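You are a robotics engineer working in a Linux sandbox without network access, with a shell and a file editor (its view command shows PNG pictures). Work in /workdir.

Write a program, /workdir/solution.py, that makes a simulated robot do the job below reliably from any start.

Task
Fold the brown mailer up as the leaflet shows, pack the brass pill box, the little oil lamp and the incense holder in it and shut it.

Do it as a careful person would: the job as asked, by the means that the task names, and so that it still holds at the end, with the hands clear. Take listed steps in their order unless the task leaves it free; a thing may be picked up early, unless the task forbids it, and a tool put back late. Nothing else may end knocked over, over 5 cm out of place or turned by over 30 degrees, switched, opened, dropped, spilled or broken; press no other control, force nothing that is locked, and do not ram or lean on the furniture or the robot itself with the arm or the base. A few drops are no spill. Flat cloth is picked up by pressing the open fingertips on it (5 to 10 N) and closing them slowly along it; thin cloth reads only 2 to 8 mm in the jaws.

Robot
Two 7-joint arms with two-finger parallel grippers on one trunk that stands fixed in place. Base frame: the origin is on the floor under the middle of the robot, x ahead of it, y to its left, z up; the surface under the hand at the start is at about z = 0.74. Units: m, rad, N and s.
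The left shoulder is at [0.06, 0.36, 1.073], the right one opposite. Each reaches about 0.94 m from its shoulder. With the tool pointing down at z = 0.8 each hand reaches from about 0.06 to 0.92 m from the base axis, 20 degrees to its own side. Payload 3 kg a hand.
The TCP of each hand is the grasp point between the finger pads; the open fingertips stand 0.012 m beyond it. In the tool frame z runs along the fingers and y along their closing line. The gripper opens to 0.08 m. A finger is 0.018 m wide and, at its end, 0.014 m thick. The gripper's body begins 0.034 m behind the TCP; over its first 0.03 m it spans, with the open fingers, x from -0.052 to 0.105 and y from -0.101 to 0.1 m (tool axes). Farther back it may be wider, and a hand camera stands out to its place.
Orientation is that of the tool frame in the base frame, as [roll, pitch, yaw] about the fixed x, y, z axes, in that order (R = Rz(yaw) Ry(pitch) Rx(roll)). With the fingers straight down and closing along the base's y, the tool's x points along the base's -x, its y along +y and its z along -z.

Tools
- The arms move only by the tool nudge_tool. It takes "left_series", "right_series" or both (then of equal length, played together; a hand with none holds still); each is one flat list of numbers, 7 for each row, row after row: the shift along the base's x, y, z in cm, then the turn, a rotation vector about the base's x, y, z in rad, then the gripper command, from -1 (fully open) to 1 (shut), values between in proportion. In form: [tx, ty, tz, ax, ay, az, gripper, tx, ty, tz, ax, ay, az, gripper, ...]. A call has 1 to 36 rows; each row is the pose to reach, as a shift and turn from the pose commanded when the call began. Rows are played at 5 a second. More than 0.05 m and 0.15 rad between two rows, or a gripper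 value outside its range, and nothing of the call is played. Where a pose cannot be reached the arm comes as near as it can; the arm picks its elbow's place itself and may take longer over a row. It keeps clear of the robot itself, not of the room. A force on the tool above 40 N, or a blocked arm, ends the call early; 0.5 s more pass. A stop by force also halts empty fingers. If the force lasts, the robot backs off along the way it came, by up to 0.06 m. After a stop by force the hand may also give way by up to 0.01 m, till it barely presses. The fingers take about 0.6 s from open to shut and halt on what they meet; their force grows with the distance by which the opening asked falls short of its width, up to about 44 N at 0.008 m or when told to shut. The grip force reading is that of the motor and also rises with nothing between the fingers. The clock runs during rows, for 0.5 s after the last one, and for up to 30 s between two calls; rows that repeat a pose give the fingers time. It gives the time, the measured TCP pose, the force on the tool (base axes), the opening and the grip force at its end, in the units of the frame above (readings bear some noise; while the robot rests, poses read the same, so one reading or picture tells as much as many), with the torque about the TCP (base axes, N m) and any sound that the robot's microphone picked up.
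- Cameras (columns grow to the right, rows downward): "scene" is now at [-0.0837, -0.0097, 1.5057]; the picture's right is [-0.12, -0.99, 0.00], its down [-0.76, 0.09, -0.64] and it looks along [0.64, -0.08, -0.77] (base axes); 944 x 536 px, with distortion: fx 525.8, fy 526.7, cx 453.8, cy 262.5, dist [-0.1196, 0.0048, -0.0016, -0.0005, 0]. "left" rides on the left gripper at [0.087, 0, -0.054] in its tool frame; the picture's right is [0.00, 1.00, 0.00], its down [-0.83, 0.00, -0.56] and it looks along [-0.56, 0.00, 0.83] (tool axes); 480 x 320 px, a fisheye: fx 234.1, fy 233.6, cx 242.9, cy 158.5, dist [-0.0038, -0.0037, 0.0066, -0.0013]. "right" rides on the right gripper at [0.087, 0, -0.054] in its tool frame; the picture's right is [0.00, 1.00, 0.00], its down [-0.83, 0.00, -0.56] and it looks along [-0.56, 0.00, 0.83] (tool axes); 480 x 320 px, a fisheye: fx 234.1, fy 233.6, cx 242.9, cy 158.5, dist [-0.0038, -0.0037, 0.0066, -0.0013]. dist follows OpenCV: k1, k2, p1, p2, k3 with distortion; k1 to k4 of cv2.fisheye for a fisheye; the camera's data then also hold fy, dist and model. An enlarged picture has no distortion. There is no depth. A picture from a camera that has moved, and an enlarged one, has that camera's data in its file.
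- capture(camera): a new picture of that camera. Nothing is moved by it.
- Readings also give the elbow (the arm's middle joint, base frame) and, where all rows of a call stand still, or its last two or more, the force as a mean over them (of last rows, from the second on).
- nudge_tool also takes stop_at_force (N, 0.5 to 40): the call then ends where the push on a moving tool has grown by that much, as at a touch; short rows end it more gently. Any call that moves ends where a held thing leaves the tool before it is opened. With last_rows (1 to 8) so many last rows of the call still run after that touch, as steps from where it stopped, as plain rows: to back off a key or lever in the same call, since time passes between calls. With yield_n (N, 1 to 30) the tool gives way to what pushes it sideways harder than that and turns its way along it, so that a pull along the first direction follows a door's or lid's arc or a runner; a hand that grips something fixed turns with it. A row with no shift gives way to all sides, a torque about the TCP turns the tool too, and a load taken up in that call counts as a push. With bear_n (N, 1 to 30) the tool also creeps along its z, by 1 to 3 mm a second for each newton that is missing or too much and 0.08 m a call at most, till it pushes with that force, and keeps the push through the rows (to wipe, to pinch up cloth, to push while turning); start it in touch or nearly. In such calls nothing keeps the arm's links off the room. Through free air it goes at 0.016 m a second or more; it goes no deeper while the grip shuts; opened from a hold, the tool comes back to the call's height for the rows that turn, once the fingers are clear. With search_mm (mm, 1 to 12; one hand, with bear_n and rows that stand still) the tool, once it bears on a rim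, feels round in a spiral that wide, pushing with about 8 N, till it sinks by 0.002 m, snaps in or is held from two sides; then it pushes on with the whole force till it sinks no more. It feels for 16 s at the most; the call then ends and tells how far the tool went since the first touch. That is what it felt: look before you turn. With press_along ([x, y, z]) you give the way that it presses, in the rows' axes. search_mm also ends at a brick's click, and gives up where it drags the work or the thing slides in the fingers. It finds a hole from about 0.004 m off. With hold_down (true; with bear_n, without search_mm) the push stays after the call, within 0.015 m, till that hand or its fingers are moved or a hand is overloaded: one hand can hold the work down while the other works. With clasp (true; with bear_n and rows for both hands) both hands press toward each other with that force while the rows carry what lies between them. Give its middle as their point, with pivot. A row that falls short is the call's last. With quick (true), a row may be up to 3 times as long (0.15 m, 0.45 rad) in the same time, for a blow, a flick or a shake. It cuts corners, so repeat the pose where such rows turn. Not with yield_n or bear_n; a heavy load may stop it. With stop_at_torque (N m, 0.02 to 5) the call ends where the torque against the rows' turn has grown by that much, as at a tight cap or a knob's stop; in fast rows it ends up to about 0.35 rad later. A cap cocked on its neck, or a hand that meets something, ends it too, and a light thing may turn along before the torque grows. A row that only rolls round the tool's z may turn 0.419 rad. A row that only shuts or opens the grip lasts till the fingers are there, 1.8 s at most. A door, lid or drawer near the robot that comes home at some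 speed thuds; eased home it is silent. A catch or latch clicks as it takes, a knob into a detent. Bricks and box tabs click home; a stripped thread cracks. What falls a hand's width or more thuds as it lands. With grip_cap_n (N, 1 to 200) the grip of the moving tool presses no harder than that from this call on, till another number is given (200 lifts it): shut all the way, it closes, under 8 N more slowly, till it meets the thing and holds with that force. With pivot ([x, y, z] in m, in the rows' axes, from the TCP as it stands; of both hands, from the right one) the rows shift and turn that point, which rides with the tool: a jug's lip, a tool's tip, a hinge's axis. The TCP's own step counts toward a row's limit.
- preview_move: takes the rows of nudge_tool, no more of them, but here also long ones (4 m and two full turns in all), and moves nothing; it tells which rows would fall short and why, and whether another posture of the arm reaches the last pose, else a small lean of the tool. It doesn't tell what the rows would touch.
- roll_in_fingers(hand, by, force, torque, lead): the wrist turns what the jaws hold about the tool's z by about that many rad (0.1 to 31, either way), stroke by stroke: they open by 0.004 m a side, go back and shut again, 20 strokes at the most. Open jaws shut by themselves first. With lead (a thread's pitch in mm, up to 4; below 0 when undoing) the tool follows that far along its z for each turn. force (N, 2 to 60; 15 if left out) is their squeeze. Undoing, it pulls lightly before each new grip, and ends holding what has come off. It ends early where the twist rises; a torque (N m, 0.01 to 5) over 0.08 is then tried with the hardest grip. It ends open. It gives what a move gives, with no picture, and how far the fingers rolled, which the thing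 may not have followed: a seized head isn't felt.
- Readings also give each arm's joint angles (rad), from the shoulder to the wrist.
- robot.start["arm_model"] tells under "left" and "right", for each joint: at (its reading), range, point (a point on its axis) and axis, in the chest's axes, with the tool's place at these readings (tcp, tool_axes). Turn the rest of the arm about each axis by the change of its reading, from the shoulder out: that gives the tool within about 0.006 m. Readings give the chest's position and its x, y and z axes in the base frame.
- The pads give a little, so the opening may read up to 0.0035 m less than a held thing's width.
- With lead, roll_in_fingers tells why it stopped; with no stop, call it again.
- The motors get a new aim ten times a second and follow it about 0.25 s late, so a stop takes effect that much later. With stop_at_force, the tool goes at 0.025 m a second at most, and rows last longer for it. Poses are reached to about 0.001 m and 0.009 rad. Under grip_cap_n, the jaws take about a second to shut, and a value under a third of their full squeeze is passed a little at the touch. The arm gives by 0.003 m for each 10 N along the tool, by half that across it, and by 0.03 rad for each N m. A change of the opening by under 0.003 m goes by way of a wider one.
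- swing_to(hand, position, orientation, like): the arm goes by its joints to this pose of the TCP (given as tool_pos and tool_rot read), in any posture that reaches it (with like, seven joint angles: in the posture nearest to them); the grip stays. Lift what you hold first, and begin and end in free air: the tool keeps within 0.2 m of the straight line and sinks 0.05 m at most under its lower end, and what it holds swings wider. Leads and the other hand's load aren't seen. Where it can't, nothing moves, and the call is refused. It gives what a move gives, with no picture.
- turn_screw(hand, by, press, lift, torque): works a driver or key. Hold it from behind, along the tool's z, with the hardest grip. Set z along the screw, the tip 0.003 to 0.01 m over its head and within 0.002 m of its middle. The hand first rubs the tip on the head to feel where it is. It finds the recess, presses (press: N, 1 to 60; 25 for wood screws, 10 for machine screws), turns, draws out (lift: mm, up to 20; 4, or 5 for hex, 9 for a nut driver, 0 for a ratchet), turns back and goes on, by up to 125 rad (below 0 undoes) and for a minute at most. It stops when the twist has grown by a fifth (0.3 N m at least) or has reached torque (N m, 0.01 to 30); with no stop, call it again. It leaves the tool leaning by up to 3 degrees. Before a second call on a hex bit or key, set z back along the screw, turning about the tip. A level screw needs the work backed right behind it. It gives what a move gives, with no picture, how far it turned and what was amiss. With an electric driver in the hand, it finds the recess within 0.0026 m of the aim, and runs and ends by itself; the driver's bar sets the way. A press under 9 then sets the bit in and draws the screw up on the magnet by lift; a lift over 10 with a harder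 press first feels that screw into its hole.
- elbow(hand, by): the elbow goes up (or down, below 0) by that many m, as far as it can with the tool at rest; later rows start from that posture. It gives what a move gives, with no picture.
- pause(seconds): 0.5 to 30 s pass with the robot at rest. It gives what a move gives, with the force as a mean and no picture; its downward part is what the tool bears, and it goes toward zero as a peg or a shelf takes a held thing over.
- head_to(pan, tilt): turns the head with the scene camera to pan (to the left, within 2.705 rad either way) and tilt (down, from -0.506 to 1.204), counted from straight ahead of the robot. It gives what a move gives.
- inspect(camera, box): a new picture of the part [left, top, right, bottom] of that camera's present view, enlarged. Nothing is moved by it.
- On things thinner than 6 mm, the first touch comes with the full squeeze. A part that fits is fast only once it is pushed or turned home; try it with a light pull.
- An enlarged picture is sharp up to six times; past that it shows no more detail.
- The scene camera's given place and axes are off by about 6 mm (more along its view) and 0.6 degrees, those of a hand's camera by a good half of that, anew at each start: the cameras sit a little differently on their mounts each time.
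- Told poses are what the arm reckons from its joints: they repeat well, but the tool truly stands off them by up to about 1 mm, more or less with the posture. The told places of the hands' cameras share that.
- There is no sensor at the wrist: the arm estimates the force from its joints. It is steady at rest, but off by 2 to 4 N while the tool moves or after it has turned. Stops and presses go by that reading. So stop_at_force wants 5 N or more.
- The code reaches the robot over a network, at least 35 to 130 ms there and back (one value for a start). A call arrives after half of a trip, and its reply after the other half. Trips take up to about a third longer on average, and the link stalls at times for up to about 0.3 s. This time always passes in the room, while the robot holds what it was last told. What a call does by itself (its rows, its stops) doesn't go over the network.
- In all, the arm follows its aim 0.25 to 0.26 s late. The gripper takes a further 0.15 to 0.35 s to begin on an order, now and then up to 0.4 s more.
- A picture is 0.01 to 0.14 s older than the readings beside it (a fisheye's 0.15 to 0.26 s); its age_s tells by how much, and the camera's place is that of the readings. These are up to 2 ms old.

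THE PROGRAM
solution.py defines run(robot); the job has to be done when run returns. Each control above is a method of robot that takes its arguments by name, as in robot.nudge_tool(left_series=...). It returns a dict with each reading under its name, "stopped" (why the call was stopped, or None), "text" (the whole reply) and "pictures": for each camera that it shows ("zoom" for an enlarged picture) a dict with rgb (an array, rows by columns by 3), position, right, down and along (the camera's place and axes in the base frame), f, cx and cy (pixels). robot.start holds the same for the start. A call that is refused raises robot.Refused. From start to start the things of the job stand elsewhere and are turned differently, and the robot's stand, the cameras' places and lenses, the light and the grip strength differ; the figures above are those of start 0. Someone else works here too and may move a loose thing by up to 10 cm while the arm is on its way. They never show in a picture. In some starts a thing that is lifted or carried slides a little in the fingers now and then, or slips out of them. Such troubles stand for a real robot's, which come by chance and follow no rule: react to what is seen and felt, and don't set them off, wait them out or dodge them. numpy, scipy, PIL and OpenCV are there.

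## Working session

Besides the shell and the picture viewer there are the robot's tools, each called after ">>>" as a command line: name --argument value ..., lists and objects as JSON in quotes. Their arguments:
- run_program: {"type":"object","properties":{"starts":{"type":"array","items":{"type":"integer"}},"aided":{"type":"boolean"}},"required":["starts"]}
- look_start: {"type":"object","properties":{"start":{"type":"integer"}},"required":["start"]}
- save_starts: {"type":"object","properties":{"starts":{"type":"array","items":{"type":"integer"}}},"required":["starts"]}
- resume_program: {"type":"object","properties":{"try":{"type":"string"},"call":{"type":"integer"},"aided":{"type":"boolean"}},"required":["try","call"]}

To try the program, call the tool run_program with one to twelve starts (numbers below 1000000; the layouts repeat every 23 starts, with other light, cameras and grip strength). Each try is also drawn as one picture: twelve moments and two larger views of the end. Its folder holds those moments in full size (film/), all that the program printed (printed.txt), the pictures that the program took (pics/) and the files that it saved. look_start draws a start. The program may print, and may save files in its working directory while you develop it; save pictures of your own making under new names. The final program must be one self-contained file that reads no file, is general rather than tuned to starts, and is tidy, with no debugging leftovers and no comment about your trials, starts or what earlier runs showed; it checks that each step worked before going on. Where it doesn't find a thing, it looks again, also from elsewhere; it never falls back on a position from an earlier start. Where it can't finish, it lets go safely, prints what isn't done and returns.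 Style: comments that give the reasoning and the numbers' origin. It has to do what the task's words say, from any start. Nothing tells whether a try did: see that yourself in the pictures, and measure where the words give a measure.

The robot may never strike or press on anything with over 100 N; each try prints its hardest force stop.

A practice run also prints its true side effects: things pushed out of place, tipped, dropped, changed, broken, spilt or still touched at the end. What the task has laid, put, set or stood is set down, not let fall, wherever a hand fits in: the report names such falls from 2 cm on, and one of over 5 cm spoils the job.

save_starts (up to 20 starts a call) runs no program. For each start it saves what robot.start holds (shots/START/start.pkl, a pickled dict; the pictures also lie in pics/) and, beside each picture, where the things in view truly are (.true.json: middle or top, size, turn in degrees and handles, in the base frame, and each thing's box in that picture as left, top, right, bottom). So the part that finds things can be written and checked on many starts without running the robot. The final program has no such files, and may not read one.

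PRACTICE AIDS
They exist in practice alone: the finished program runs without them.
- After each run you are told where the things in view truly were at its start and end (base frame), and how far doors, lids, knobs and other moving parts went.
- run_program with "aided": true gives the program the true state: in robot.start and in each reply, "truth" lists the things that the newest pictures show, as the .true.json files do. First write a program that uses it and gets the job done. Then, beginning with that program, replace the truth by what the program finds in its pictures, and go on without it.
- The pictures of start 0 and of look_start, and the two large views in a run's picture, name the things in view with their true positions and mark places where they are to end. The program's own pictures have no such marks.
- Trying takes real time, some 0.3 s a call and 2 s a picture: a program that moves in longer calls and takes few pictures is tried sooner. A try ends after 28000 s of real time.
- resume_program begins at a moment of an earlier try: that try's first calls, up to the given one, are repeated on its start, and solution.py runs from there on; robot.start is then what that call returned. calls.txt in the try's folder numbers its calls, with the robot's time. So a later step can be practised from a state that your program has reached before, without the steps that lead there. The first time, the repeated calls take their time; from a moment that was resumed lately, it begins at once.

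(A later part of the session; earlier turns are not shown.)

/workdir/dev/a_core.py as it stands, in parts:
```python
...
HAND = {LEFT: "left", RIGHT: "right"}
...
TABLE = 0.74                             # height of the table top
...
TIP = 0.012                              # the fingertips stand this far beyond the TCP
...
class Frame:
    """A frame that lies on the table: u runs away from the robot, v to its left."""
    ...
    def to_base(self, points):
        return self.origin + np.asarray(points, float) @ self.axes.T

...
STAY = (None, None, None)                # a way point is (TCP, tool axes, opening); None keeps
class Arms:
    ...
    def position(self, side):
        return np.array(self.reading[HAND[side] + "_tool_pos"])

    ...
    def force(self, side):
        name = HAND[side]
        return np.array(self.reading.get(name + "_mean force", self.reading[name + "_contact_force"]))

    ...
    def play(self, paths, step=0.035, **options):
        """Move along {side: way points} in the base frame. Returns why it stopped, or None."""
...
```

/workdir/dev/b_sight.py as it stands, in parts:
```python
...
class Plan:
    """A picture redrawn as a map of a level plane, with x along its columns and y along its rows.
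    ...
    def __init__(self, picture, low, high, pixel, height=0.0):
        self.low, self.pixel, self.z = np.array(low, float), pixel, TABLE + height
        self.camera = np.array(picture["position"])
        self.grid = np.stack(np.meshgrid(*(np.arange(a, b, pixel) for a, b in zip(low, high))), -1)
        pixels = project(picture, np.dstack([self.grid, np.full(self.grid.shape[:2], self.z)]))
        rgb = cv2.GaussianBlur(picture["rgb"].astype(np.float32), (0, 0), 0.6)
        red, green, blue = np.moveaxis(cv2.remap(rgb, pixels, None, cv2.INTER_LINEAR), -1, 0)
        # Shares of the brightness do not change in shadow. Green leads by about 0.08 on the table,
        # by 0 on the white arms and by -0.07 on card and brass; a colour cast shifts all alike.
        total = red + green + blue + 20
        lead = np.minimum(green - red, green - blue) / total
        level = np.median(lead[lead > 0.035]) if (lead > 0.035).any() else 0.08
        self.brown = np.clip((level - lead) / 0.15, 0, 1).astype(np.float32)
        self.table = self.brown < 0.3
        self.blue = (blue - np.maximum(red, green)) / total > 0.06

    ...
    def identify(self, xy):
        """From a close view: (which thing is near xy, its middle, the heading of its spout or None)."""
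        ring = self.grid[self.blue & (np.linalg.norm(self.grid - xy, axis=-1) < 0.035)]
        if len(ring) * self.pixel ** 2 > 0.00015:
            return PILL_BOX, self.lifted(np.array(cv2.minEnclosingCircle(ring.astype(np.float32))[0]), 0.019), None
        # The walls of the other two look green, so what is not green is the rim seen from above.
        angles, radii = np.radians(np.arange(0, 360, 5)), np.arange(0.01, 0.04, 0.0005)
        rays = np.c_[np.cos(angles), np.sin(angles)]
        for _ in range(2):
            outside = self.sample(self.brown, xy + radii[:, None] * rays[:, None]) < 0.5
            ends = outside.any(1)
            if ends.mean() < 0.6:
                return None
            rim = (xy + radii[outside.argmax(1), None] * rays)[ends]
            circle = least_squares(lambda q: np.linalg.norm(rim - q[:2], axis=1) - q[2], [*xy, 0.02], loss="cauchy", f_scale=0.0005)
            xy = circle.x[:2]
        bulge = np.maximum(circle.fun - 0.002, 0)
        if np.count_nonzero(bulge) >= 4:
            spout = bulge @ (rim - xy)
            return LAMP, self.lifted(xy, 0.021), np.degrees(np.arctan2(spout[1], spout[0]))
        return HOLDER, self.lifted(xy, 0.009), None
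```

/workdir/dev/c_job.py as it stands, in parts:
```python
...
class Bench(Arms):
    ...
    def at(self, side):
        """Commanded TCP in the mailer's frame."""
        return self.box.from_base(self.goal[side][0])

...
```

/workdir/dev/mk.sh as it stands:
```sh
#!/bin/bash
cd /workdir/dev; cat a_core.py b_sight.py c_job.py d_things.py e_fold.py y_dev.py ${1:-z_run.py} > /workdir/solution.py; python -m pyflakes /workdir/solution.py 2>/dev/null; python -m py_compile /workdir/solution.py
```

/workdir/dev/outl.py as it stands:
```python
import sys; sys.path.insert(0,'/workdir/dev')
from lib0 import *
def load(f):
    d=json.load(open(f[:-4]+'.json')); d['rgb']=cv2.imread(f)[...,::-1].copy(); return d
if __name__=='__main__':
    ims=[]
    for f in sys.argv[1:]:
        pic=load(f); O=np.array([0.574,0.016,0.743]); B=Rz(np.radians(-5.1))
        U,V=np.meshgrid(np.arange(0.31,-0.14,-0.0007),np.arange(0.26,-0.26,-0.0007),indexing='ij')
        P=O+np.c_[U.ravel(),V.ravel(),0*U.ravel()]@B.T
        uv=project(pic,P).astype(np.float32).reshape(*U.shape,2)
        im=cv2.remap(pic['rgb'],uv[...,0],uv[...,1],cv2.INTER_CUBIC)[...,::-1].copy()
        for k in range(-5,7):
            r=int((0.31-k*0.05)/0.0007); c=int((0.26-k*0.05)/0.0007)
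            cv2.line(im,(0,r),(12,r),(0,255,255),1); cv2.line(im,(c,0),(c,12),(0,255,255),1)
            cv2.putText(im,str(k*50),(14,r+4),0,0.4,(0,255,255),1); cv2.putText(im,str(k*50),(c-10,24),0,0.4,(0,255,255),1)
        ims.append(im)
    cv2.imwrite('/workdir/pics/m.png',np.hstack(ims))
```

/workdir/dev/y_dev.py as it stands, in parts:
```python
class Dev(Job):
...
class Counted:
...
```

View /workdir/pics/m.png

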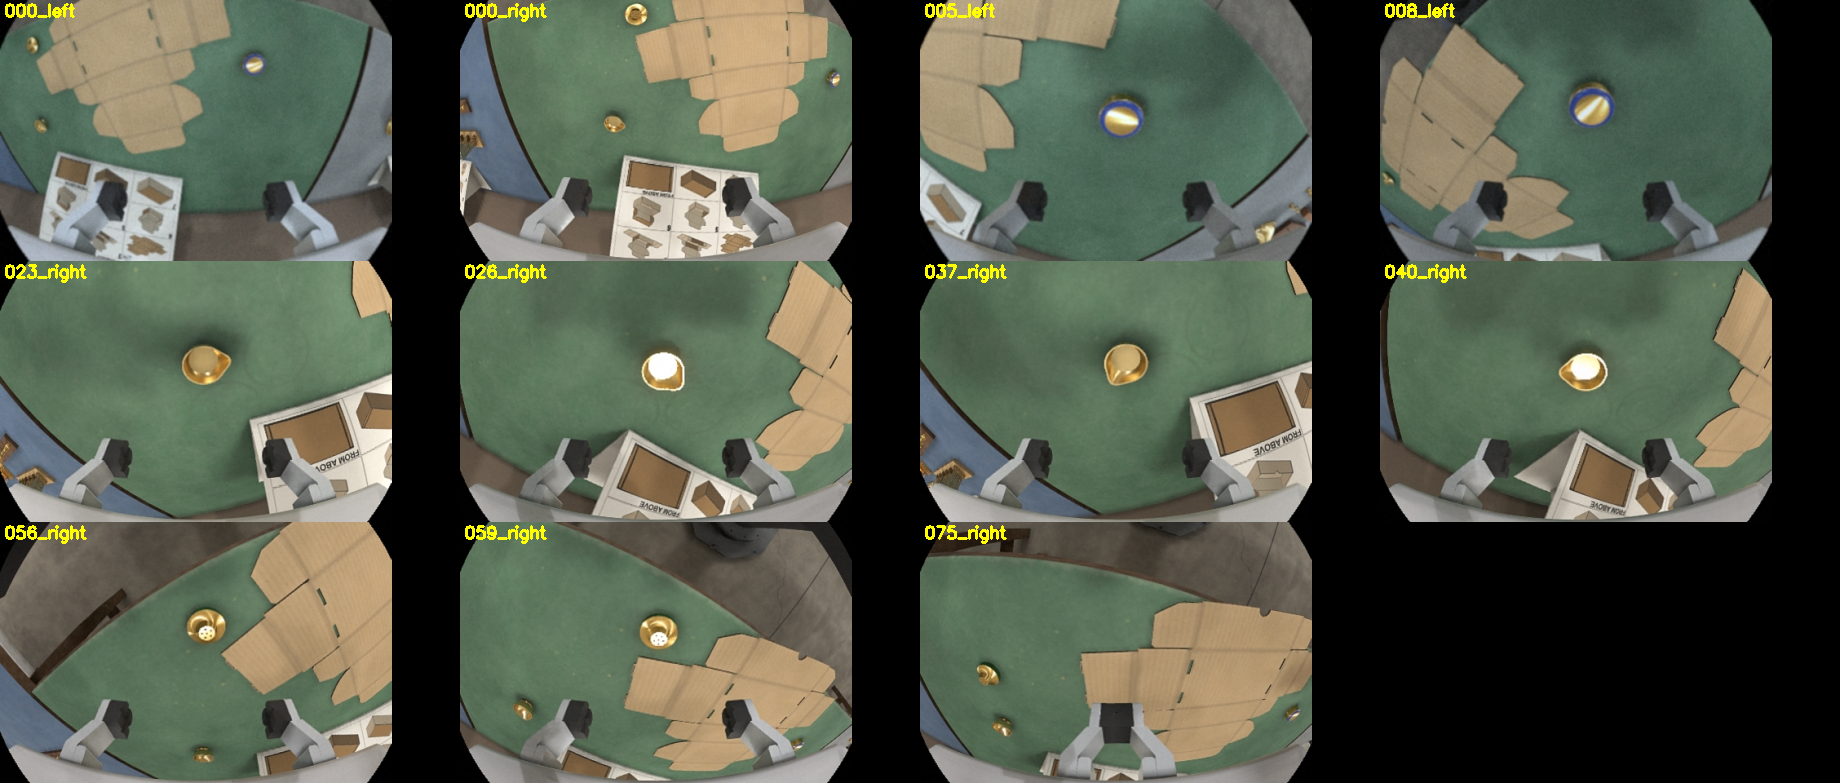

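View /workdir/runs/043_start17/film.png

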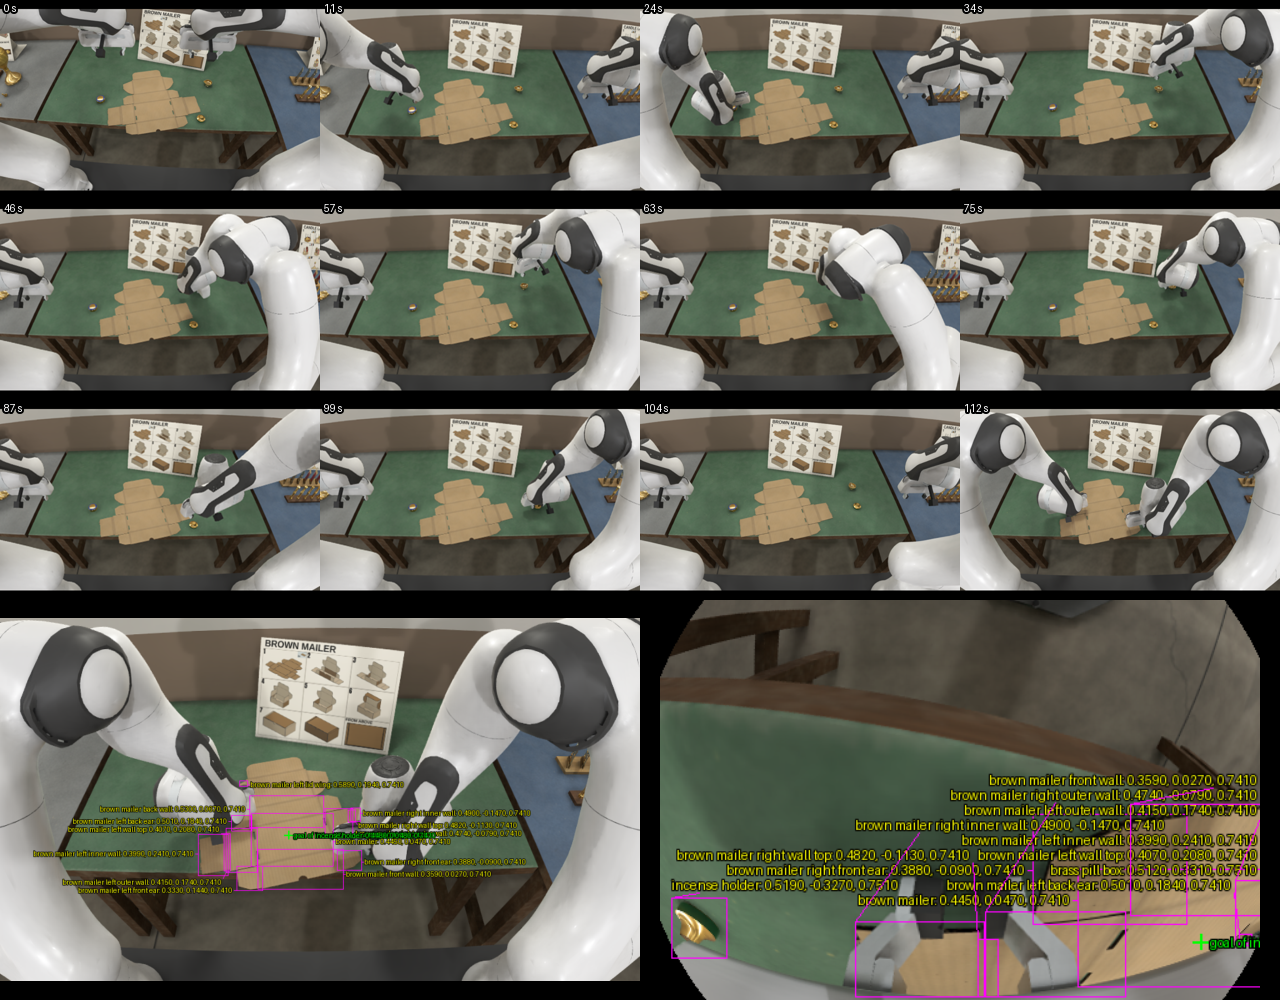

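```bash
cd /workdir/dev; python - <<'E'
s=open('b_sight.py').read()
s=s.replace("self.brown = np.clip((level - lead) / 0.15, 0, 1).astype(np.float32)","self.brown = np.clip(np.maximum((level - lead) / 0.15, (total - 600) / 100), 0, 1).astype(np.float32)   # glare too")
s=s.replace("rays[:, None]) < 0.5","rays[:, None]) < 0.35")
open('b_sight.py','w').write(s)
E
cat > t8.py <<'E'
import time,pickle,json,glob
exec(open('a_core.py').read()+open('b_sight.py').read())
from outl import load
for f,xy in (('023_right',(.636,-.243)),('026_right',(.636,-.243)),('037_right',(.658,-.28)),('040_right',(.658,-.28)),('056_right',(.405,-.184)),('059_right',(.405,-.184))):
    pic=load(f'/workdir/runs/043_start17/pics/{f}.png'); xy=np.array(xy)
    P=Plan(pic,xy-.12,xy+.12,.001,.015); print(f,P.identify(xy+.003))
E
python t8.py
cat > z_t.py <<'E'


def run(robot):
    j = Dev(Counted(robot, 62)); j.box = Frame(0.442, 0.045, 13.3)
    def show(tag):
        print(tag, *('%s z=%.1f F=%s' % (HAND[s], (j.position(s)[2] - TABLE - TIP) * 1e3, j.force(s).round(1)) for s in HAND), j.reading['stopped'])
    base = {s: j.at(s) for s in HAND}
    def to(z, d=0):
        j.play({s: [(j.box.to_base([base[s][0] - s * d, base[s][1] - s * d, TIP + z]), None, None), STAY, STAY] for s in HAND}, step=0.005); show('z%.1f d%.0f' % (z * 1e3, d * 1e3))
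    show('start')
    for z in (0.003, 0.0015, 0.0003, -0.001, -0.002, 0.0003): to(z)
    for d in (0.005, 0.01, 0.015, 0.018): to(0.0003, d)
    for i in range(3):
        to(0.005, 0); 
        j.play({s: [(j.box.to_base([base[s][0], base[s][1], TIP + 0.0003]), None, None), STAY, (j.box.to_base([base[s][0] - s * .016, base[s][1] - s * .016, TIP + 0.0003]), None, None)] for s in HAND}, step=0.005); show('again')
E
./mk.sh z_t.py
```

```text
023_right ('oil lamp', array([ 0.6322, -0.2448]), np.float64(75.44352582117328))
026_right ('oil lamp', array([ 0.6305, -0.2476]), np.float64(62.44265942147491))
037_right ('oil lamp', array([ 0.6534, -0.2782]), np.float64(-60.768573956117045))
040_right ('oil lamp', array([ 0.6542, -0.2815]), np.float64(-77.50904684829577))
056_right ('incense holder', array([ 0.4023, -0.1844]), None)
059_right ('incense holder', array([ 0.4041, -0.186 ]), None)
```

>>> resume_program --try "043_start17" --call 62 --aided true

```text
start 17: the program ran to its end; ended at 134 s after 16 calls; force stops 4, the hardest at 40 N; side effects: none; picture: runs/044_start17/film.png
truly, at the start (base frame, m): brown mailer middle [0.445, 0.047, 0.741], turned -77.0 degrees; brass pill box middle [0.493, 0.33, 0.751], turned -109.0 degrees; brown mailer inside top [0.448, 0.048, 0.743], turned -77.0 degrees; little oil lamp middle [0.636, -0.243, 0.75], turned 165.0 degrees; incense holder middle [0.405, -0.184, 0.751], turned 43.0 degrees; brown mailer right inner wall middle [0.49, -0.147, 0.741], turned to 0.0 degrees (shut 90.0, open 0.0); brown mailer right wall top middle [0.482, -0.113, 0.741], turned to 0.0 degrees (shut 90.0, open 0.0); brown mailer right outer wall middle [0.474, -0.079, 0.741], turned to -0.0 degrees (shut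 90.0, open 0.0); brown mailer left back ear middle [0.501, 0.184, 0.741], turned to 0.0 degrees (shut 90.0, open 0.0); brown mailer left wall top middle [0.407, 0.208, 0.741], turned to 0.0 degrees (shut 90.0, open 0.0); brown mailer left outer wall middle [0.415, 0.174, 0.741], turned to -0.0 degrees (shut 90.0, open 0.0); brown mailer right back ear middle [0.556, -0.05, 0.741], turned to 0.0 degrees (shut 90.0, open 0.0); brown mailer left inner wall middle [0.399, 0.241, 0.741], turned to 0.0 degrees (shut 90.0, open 0.0); brown mailer right front ear middle [0.388, -0.09, 0.741], turned to -0.0 degrees (shut 90.0, open 0.0); brown mailer left lid wing middle [0.589, 0.194, 0.741], turned to 0.0 degrees (shut 90.0, open 0.0); brown mailer back wall middle [0.53, 0.067, 0.741], turned to -0.0 degrees (shut 90.0, open 0.0)
truly, at the end (base frame, m): brown mailer middle [0.443, 0.046, 0.742], turned -76.0 degrees; brass pill box middle [0.512, 0.331, 0.751], turned -109.0 degrees; brown mailer inside top [0.447, 0.047, 0.743], turned -76.0 degrees; little oil lamp middle [0.658, -0.326, 0.75], turned 104.0 degrees; incense holder middle [0.519, -0.327, 0.751], turned 43.0 degrees; brown mailer left back ear middle [0.498, 0.183, 0.742], turned to 0.0 degrees (shut 90.0, open 0.0); brown mailer right front ear middle [0.388, -0.091, 0.742], turned to 0.1 degrees (shut 90.0, open 0.0); brown mailer left wall top middle [0.403, 0.206, 0.741], turned to 0.0 degrees (shut 90.0, open 0.0); brown mailer right wall top middle [0.482, -0.114, 0.742], turned to -0.0 degrees (shut 90.0, open 0.0); brown mailer left inner wall middle [0.395, 0.239, 0.742], turned to -0.0 degrees (shut 90.0, open 0.0); brown mailer left outer wall middle [0.412, 0.172, 0.741], turned to -0.0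 degrees (shut 90.0, open 0.0); brown mailer right inner wall middle [0.491, -0.148, 0.742], turned to -0.0 degrees (shut 90.0, open 0.0); brown mailer right outer wall middle [0.474, -0.08, 0.742], turned to 0.0 degrees (shut 90.0, open 0.0); brown mailer left lid wing middle [0.586, 0.195, 0.742], turned to 0.0 degrees (shut 90.0, open 0.0); brown mailer left front ear middle [0.33, 0.141, 0.742], turned to 0.0 degrees (shut 90.0, open 0.0); brown mailer back wall middle [0.528, 0.067, 0.741], turned to -0.0 degrees (shut 90.0, open 0.0)
truly, parts that move: brown mailer right inner wall turns from 90 (shut) to 0 (open) degrees: 0 at the start, 0 to 0 on the way, -0 at the end; brown mailer right wall top turns from 90 (shut) to 0 (open) degrees: 0 at the start, 0 to 0 on the way, -0 at the end; brown mailer right outer wall turns from 90 (shut) to 0 (open) degrees: -0 at the start, -0 to -0 on the way, 0 at the end; brown mailer left back ear turns from 90 (shut) to 0 (open) degrees: 0 at the start, 0 to 0 on the way, 0 at the end; brown mailer left wall top turns from 90 (shut) to 0 (open) degrees: 0 at the start, 0 to 0 on the way, 0 at the end; brown mailer left outer wall turns from 90 (shut) to 0 (open) degrees: -0 at the start, -0 to -0 on the way, -0 at the end; brown mailer right back ear turns from 90 (shut) to 0 (open) degrees: 0 at the start, 0 to 0 on the way, 0 at the end; brown mailer left inner wall turns from 90 (shut) to 0 (open) degrees: 0 at the start, 0 to 0 on the way, -0 at the end
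start left z=5.0 F=[1.2 1.8 1.2] right z=4.7 F=[ 2.5 -2.5  0.6] None
z3.0 d0 left z=3.0 F=[0.  1.4 1.6] right z=3.5 F=[ 2.5 -2.1  1.5] None
z1.5 d0 left z=2.0 F=[-0.2  2.   1. ] right z=1.8 F=[ 2.7 -2.4  1.7] None
z0.3 d0 left z=0.4 F=[0.  1.8 0.8] right z=0.9 F=[ 2.7 -2.7  1.9] None
z-1.0 d0 left z=0.4 F=[-0.   2.4  3.3] right z=0.6 F=[ 1.8 -3.1  4.4] None
z-2.0 d0 left z=0.4 F=[-0.6  2.6  6.1] right z=0.5 F=[ 0.9 -3.5  7.3] None
z0.3 d0 left z=0.4 F=[0.4 1.8 0.9] right z=0.6 F=[ 2.2 -2.8  1.7] None
z0.3 d5 left z=0.5 F=[0.3 2.8 0. ] right z=0.5 F=[ 2.5 -1.3 -0.7] stopped in row 4 (right hand): the force on the tool passed its limit at 40 N (the readings are from after the stop); the commanded pose is now the measured one
z0.3 d10 left z=0.5 F=[1.4 2.8 0.6] right z=0.5 F=[ 2.6 -2.4  0.6] None
z0.3 d15 left z=0.6 F=[0.9 2.7 0.3] right z=0.7 F=[ 2.8 -1.6  2.7] None
z0.3 d18 left z=0.6 F=[ 0.4  5.3 -0.7] right z=0.6 F=[ 1.7 -4.5  2.9] None
z5.0 d0 left z=5.0 F=[0.1 0.4 0.4] right z=5.1 F=[ 1.5 -0.9  0.1] None
again left z=0.7 F=[0.2 1.5 0.4] right z=0.6 F=[ 0.5 -1.2  1.5] stopped in row 7 (right hand): the force on the tool passed its limit at 40 N (the readings are from after the stop); the commanded pose is now the measured one
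z5.0 d0 left z=4.8 F=[0.6 0.1 0.5] right z=5.0 F=[ 0.4  0.1 -0.2] None
again left z=0.6 F=[0.8 0.9 0.7] right z=0.5 F=[ 0.2 -2.9  1.5] stopped in row 5 (right hand): the force on the tool passed its limit at 40 N (the readings are from after the stop); the commanded pose is now the measured one
z5.0 d0 left z=4.9 F=[-0.1  0.5 -0.5] right z=4.9 F=[ 0.8 -2.3  0.8] None
again left z=0.8 F=[-0.8  1.1 -0.7] right z=0.7 F=[ 3.4 -1.2  0.3] stopped in row 7 (right hand): the force on the tool passed its limit at 40 N (the readings are from after the stop); the commanded pose is now the measured one
```

```bash
cd /workdir; cat mk.sh; wc -l dev/*.py; cat dev/a_core.py dev/c_job.py
```

```text
   155 dev/a_core.py
   224 dev/b_sight.py
    91 dev/c_job.py
   224 dev/c_test.py
    54 dev/clear.py
   165 dev/d_things.py
    15 dev/e1.py
    24 dev/e2.py
    40 dev/e3.py
    38 dev/e4.py
    21 dev/e5.py
    33 dev/e6.py
    33 dev/e6b.py
    17 dev/e7.py
    24 dev/e8.py
    19 dev/e9.py
   293 dev/e_fold.py
    28 dev/kin.py
    93 dev/lib0.py
    41 dev/lib1.py
    15 dev/mont.py
    18 dev/outl.py
    11 dev/t.py
     5 dev/t2.py
    12 dev/t3.py
    17 dev/t4.py
    14 dev/t5.py
    11 dev/t6.py
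    17 dev/t7.py
     6 dev/t8.py
    19 dev/topview.py
    43 dev/y_dev.py
    18 dev/z_run.py
    15 dev/z_t.py
  1853 total
"""Fold a roll-end mailer from its flat blank, pack three brass things in it and shut it."""
import cv2
import numpy as np
from scipy.ndimage import map_coordinates
from scipy.optimize import least_squares
from scipy.spatial.transform import Rotation

LEFT, RIGHT = 1, -1                      # a side is the sign of y (or v) on that side
HAND = {LEFT: "left", RIGHT: "right"}
UP = np.array([0.0, 0.0, 1.0])
TABLE = 0.74                             # height of the table top
OPEN, SHUT = 0.08, 0.0                   # gripper openings
TIP = 0.012                              # the fingertips stand this far beyond the TCP
FINGER_WIDTH, FINGER_THICK = 0.018, 0.0135
PILL_BOX, LAMP, HOLDER = "pill box", "oil lamp", "incense holder"


class Failed(Exception):
    """A step did not work and cannot be repeated."""


class Stopped(Failed):
    """A move ended early or missed what it was after."""


def turn(axis, degrees):
    """Rotation matrix about axis 'u', 'v' or 'z' (the first, second, third axis)."""
    return Rotation.from_rotvec(np.eye(3)["uvz".index(axis)] * np.radians(degrees)).as_matrix()


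def upright(heading):
    """Tool axes with the fingers straight down and the hand camera toward this heading."""
    return turn("z", heading) @ np.diag([1.0, -1.0, -1.0])


def aim(side, heading, back=0, out=0):
    """Tool axes for the hand of this side. The heading of its camera counts from straight ahead
    (0) over the hand's own side (90) to the robot (180); the wrist leans by back degrees away
    from the robot and by out degrees to its own side."""
    return turn("u", -side * out) @ turn("v", back) @ upright(side * heading)


def tip_corners(R, width):
    """The outer corners of both fingertips, from the TCP."""
    half = width / 2 + FINGER_THICK
    return np.array([[x * FINGER_WIDTH / 2, y * half, TIP] for x in (-1, 1) for y in (-1, 1)]) @ R.T


def standing(R, width, u, v, z):
    """TCP at which the lowest edge of the fingertips is at (u, v, z)."""
    corners = tip_corners(R, width)
    lowest = corners[corners[:, 2] < corners[:, 2].min() + 1e-4].mean(0)
    return np.array([u, v, z]) - lowest


class Frame:
    """A frame that lies on the table: u runs away from the robot, v to its left."""

    def __init__(self, x=0.0, y=0.0, yaw=0.0):
        self.x, self.y, self.yaw = float(x), float(y), float(yaw)
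        self.origin, self.axes = np.array([x, y, TABLE]), turn("z", yaw)

    def to_base(self, points):
        return self.origin + np.asarray(points, float) @ self.axes.T

    def from_base(self, points):
        return (np.asarray(points, float) - self.origin) @ self.axes

    def toward(self, other, share):
        return Frame(*(a + share * (b - a) for a, b in ((self.x, other.x), (self.y, other.y), (self.yaw, other.yaw))))

    def near(self, other, distance, degrees):
        return np.linalg.norm(self.origin - other.origin) < distance and abs(self.yaw - other.yaw) < degrees


STAY = (None, None, None)                # a way point is (TCP, tool axes, opening); None keeps


class Arms:
    """Plays way points as rows of nudge_tool and keeps track of what was commanded."""

    def __init__(self, robot):
        self.robot, self.reading = robot, robot.start
        self.goal = {}
        self.pressing = set()            # sides whose hand bears on the work
        for side in HAND:
            self.resync(side, self.width(side))

    def position(self, side):
        return np.array(self.reading[HAND[side] + "_tool_pos"])

    def axes(self, side):
        return Rotation.from_euler("xyz", self.reading[HAND[side] + "_tool_rot"]).as_matrix()

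    def width(self, side):
        return self.reading[HAND[side] + "_gripper_width"]

    def force(self, side):
        name = HAND[side]
        return np.array(self.reading.get(name + "_mean force", self.reading[name + "_contact_force"]))

    def resync(self, side, width):
        self.goal[side] = (self.position(side), self.axes(side), width)

    @staticmethod
    def split(side, R):
        """Tool axes as a lean (rotation vector) and a heading. The heading is unwrapped so that
        turning from one to another never passes the stop of the last joint."""
        axis = np.cross(-UP, R[:, 2])
        lean = axis / max(np.linalg.norm(axis), 1e-9) * np.arccos(np.clip(-R[2, 2], -1, 1))
        x = Rotation.from_rotvec(-lean).apply(R[:, 0])
        return lean, side * ((side * np.degrees(np.arctan2(x[1], x[0])) + 60) % 360 - 60)

    def rows(self, paths, step):
        """Cut the way points of one or both hands into equally many short rows."""
        now = {side: self.goal[side] for side in paths}
        rows = {side: [] for side in paths}
        for i in range(max(map(len, paths.values()))):
            legs, count = {}, 1
            for side, path in paths.items():
                point = path[min(i, len(path) - 1)]
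                end = tuple(old if new is None else new for old, new in zip(now[side], point))
                a, b = ((p, *self.split(side, R), w) for p, R, w in (now[side], end))
                angle = np.linalg.norm(b[1] - a[1]) + np.radians(abs(b[2] - a[2]))
                # nudge_tool allows 0.15 rad a row
                count = max(count, int(np.ceil(max(np.linalg.norm(b[0] - a[0]) / step, angle / 0.14))))
                legs[side], now[side] = (a, b), end
            for side, (a, b) in legs.items():
                for t in np.arange(1, count + 1) / count:
                    p, lean, heading, w = (x + t * (y - x) for x, y in zip(a, b))
                    rows[side].append((p, Rotation.from_rotvec(lean).as_matrix() @ upright(heading), w))
        return rows

    def play(self, paths, step=0.035, **options):
        """Move along {side: way points} in the base frame. Returns why it stopped, or None."""
        # A hand that gets no rows slowly lets its push fade, so one that presses always gets some.
        paths = {**{side: [STAY] for side in self.pressing}, **paths}
        rows = self.rows(paths, step)
        for first in range(0, len(next(iter(rows.values()))), 36):
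            series = {}
            for side, all_rows in rows.items():
                p0, R0, _ = self.goal[side]
                series[HAND[side] + "_series"] = [
                    float(number) for p, R, w in all_rows[first:first + 36]
                    for number in (*(p - p0) * 100, *Rotation.from_matrix(R @ R0.T).as_rotvec(),
                                   np.clip(1 - 2 * w / OPEN, -1, 1))]
            self.reading = self.robot.nudge_tool(**series, **options)
            short = "out of reach" in self.reading["text"]
            for side, all_rows in rows.items():
                self.goal[side] = all_rows[first:first + 36][-1]
                if short or self.reading["stopped"]:
                    self.resync(side, self.goal[side][2])
            if short or self.reading["stopped"]:
                return self.reading["stopped"] or "a pose is out of reach"
        return None


CLEAR = 0.13           # height of a hand that passes over the walls
OVERHANG = 0.025       # the front wall is lifted by the part of it that juts over the table's edge
SETTING = [STAY] * 36  # a crease takes its set in some 7 s; it then keeps three fifths of its fold


class Bench(Arms):
    """Knows where the mailer is and how it is folded; moves the hands in its frame."""

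    def __init__(self, robot):
        super().__init__(robot)
        self.box, self.folds = Frame(0.6, 0, 0), {}
        self.camera_error = Frame()      # shift and turn that make the scene camera agree with the arms
        self.plan = self.ground = self.table_top = None

    def go(self, paths, **options):
        """Move along {side: way points} in the mailer's frame."""
        box = self.box
        why = self.play({side: [(None if p is None else box.to_base(p), None if R is None else box.axes @ R, w)
                                for p, R, w in path] for side, path in paths.items()}, **options)
        if why:
            raise Stopped(why)

    def at(self, side):
        """Commanded TCP in the mailer's frame."""
        return self.box.from_base(self.goal[side][0])

    def over(self, side, p, R, width, height=CLEAR):
        """Way points that lift a hand, take it over p and turn it there."""
        here = self.at(side)
        return [(np.array([*here[:2], max(here[2], height)]), None, None), (np.array([*p[:2], height]), R, width)]

    def stand_back(self, *sides):
        """Take the hands out of the scene camera's view of the table."""
        self.pressing -= set(sides)
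        self.go({side: self.over(side, self.box.from_base([0.42, side * 0.52, 0]), self.box.axes.T @ aim(side, 180), OPEN, 0.2)
                 for side in sides}, step=0.045)

    def view_scene(self):
        picture = dict(self.robot.capture(camera="scene")["pictures"]["scene"])
        picture["position"] = self.camera_error.to_base(picture["position"] - TABLE * UP)
        for axis in ("right", "down", "along"):
            picture[axis] = self.camera_error.axes @ picture[axis]
        self.plan = Plan(picture, (0.2, -0.85), (1.25, 0.85), 0.002)
        self.table_top = self.plan.table_top()
        self.ground = self.plan.fill([self.table_top])

    def view_hand(self, side, centre, reach, pixel, height=0.0):
        picture = self.robot.capture(camera=HAND[side])["pictures"][HAND[side]]
        return Plan(picture, centre[:2] - reach, centre[:2] + reach, pixel, height)

    def look(self, *free):
        """Find the mailer anew in the scene picture, and measure the folds of the panels named."""
        self.stand_back(LEFT, RIGHT)
        for pan in (0.0, 0.3, -0.3):
            if not np.allclose(self.reading["head pan, tilt"], (pan, 0.86), atol=0.01):
                self.reading = self.robot.head_to(pan=pan, tilt=0.86)
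            self.view_scene()
            plan, evidence = self.plan, self.plan.evidence(self.ground)
            for search in (False, True):
                box = plan.search(self.ground, self.box, self.folds, range(-60, 61, 4), 0.35) if search else self.box
                folds = dict(self.folds)
                for name in free:
                    # Where the silhouette can't tell angles apart, the expected one stands.
                    folds[name] = max([folds.get(name, 0), *range(0, 121, 6)], key=lambda angle: (
                        evidence[plan.silhouette(box, {**folds, name: angle})].sum() - 0.3 * abs(angle - self.folds.get(name, 0))))
                box, folds, share = plan.fit(box, folds, free)
                self.seen(box, folds, free, share)
                if share > 0.55:
                    self.box, self.folds = box, folds
                    return
        raise Failed("the mailer is not to be seen in the shape that it should have")

    def calibrate(self, known):
        """The mailer, just seen, is known to lie at this frame: correct the scene camera by that."""
        error = self.camera_error
        self.camera_error = Frame(*known.to_base(self.box.from_base(error.origin))[:2], error.yaw + known.yaw - self.box.yaw)
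        self.box = known
        self.view_scene()

    def press(self, side, u, v, R, width, depth):
        """Hold the card down with the fingertips; the arm's give turns depth into some 3 N per mm."""
        p = standing(R, width, u, v, CARD)
        self.go({side: self.over(side, p, R, width) + [(p + 0.004 * UP, R, width), STAY]})
        self.go({side: [(p - depth * UP, R, width), STAY]}, step=0.002)
        self.pressing.add(side)

    def let_go(self, side):
        self.pressing.discard(side)
        self.go({side: [(self.at(side) + 0.02 * UP, None, None)]}, step=0.01)cat: mk.sh: No such file or directory
```

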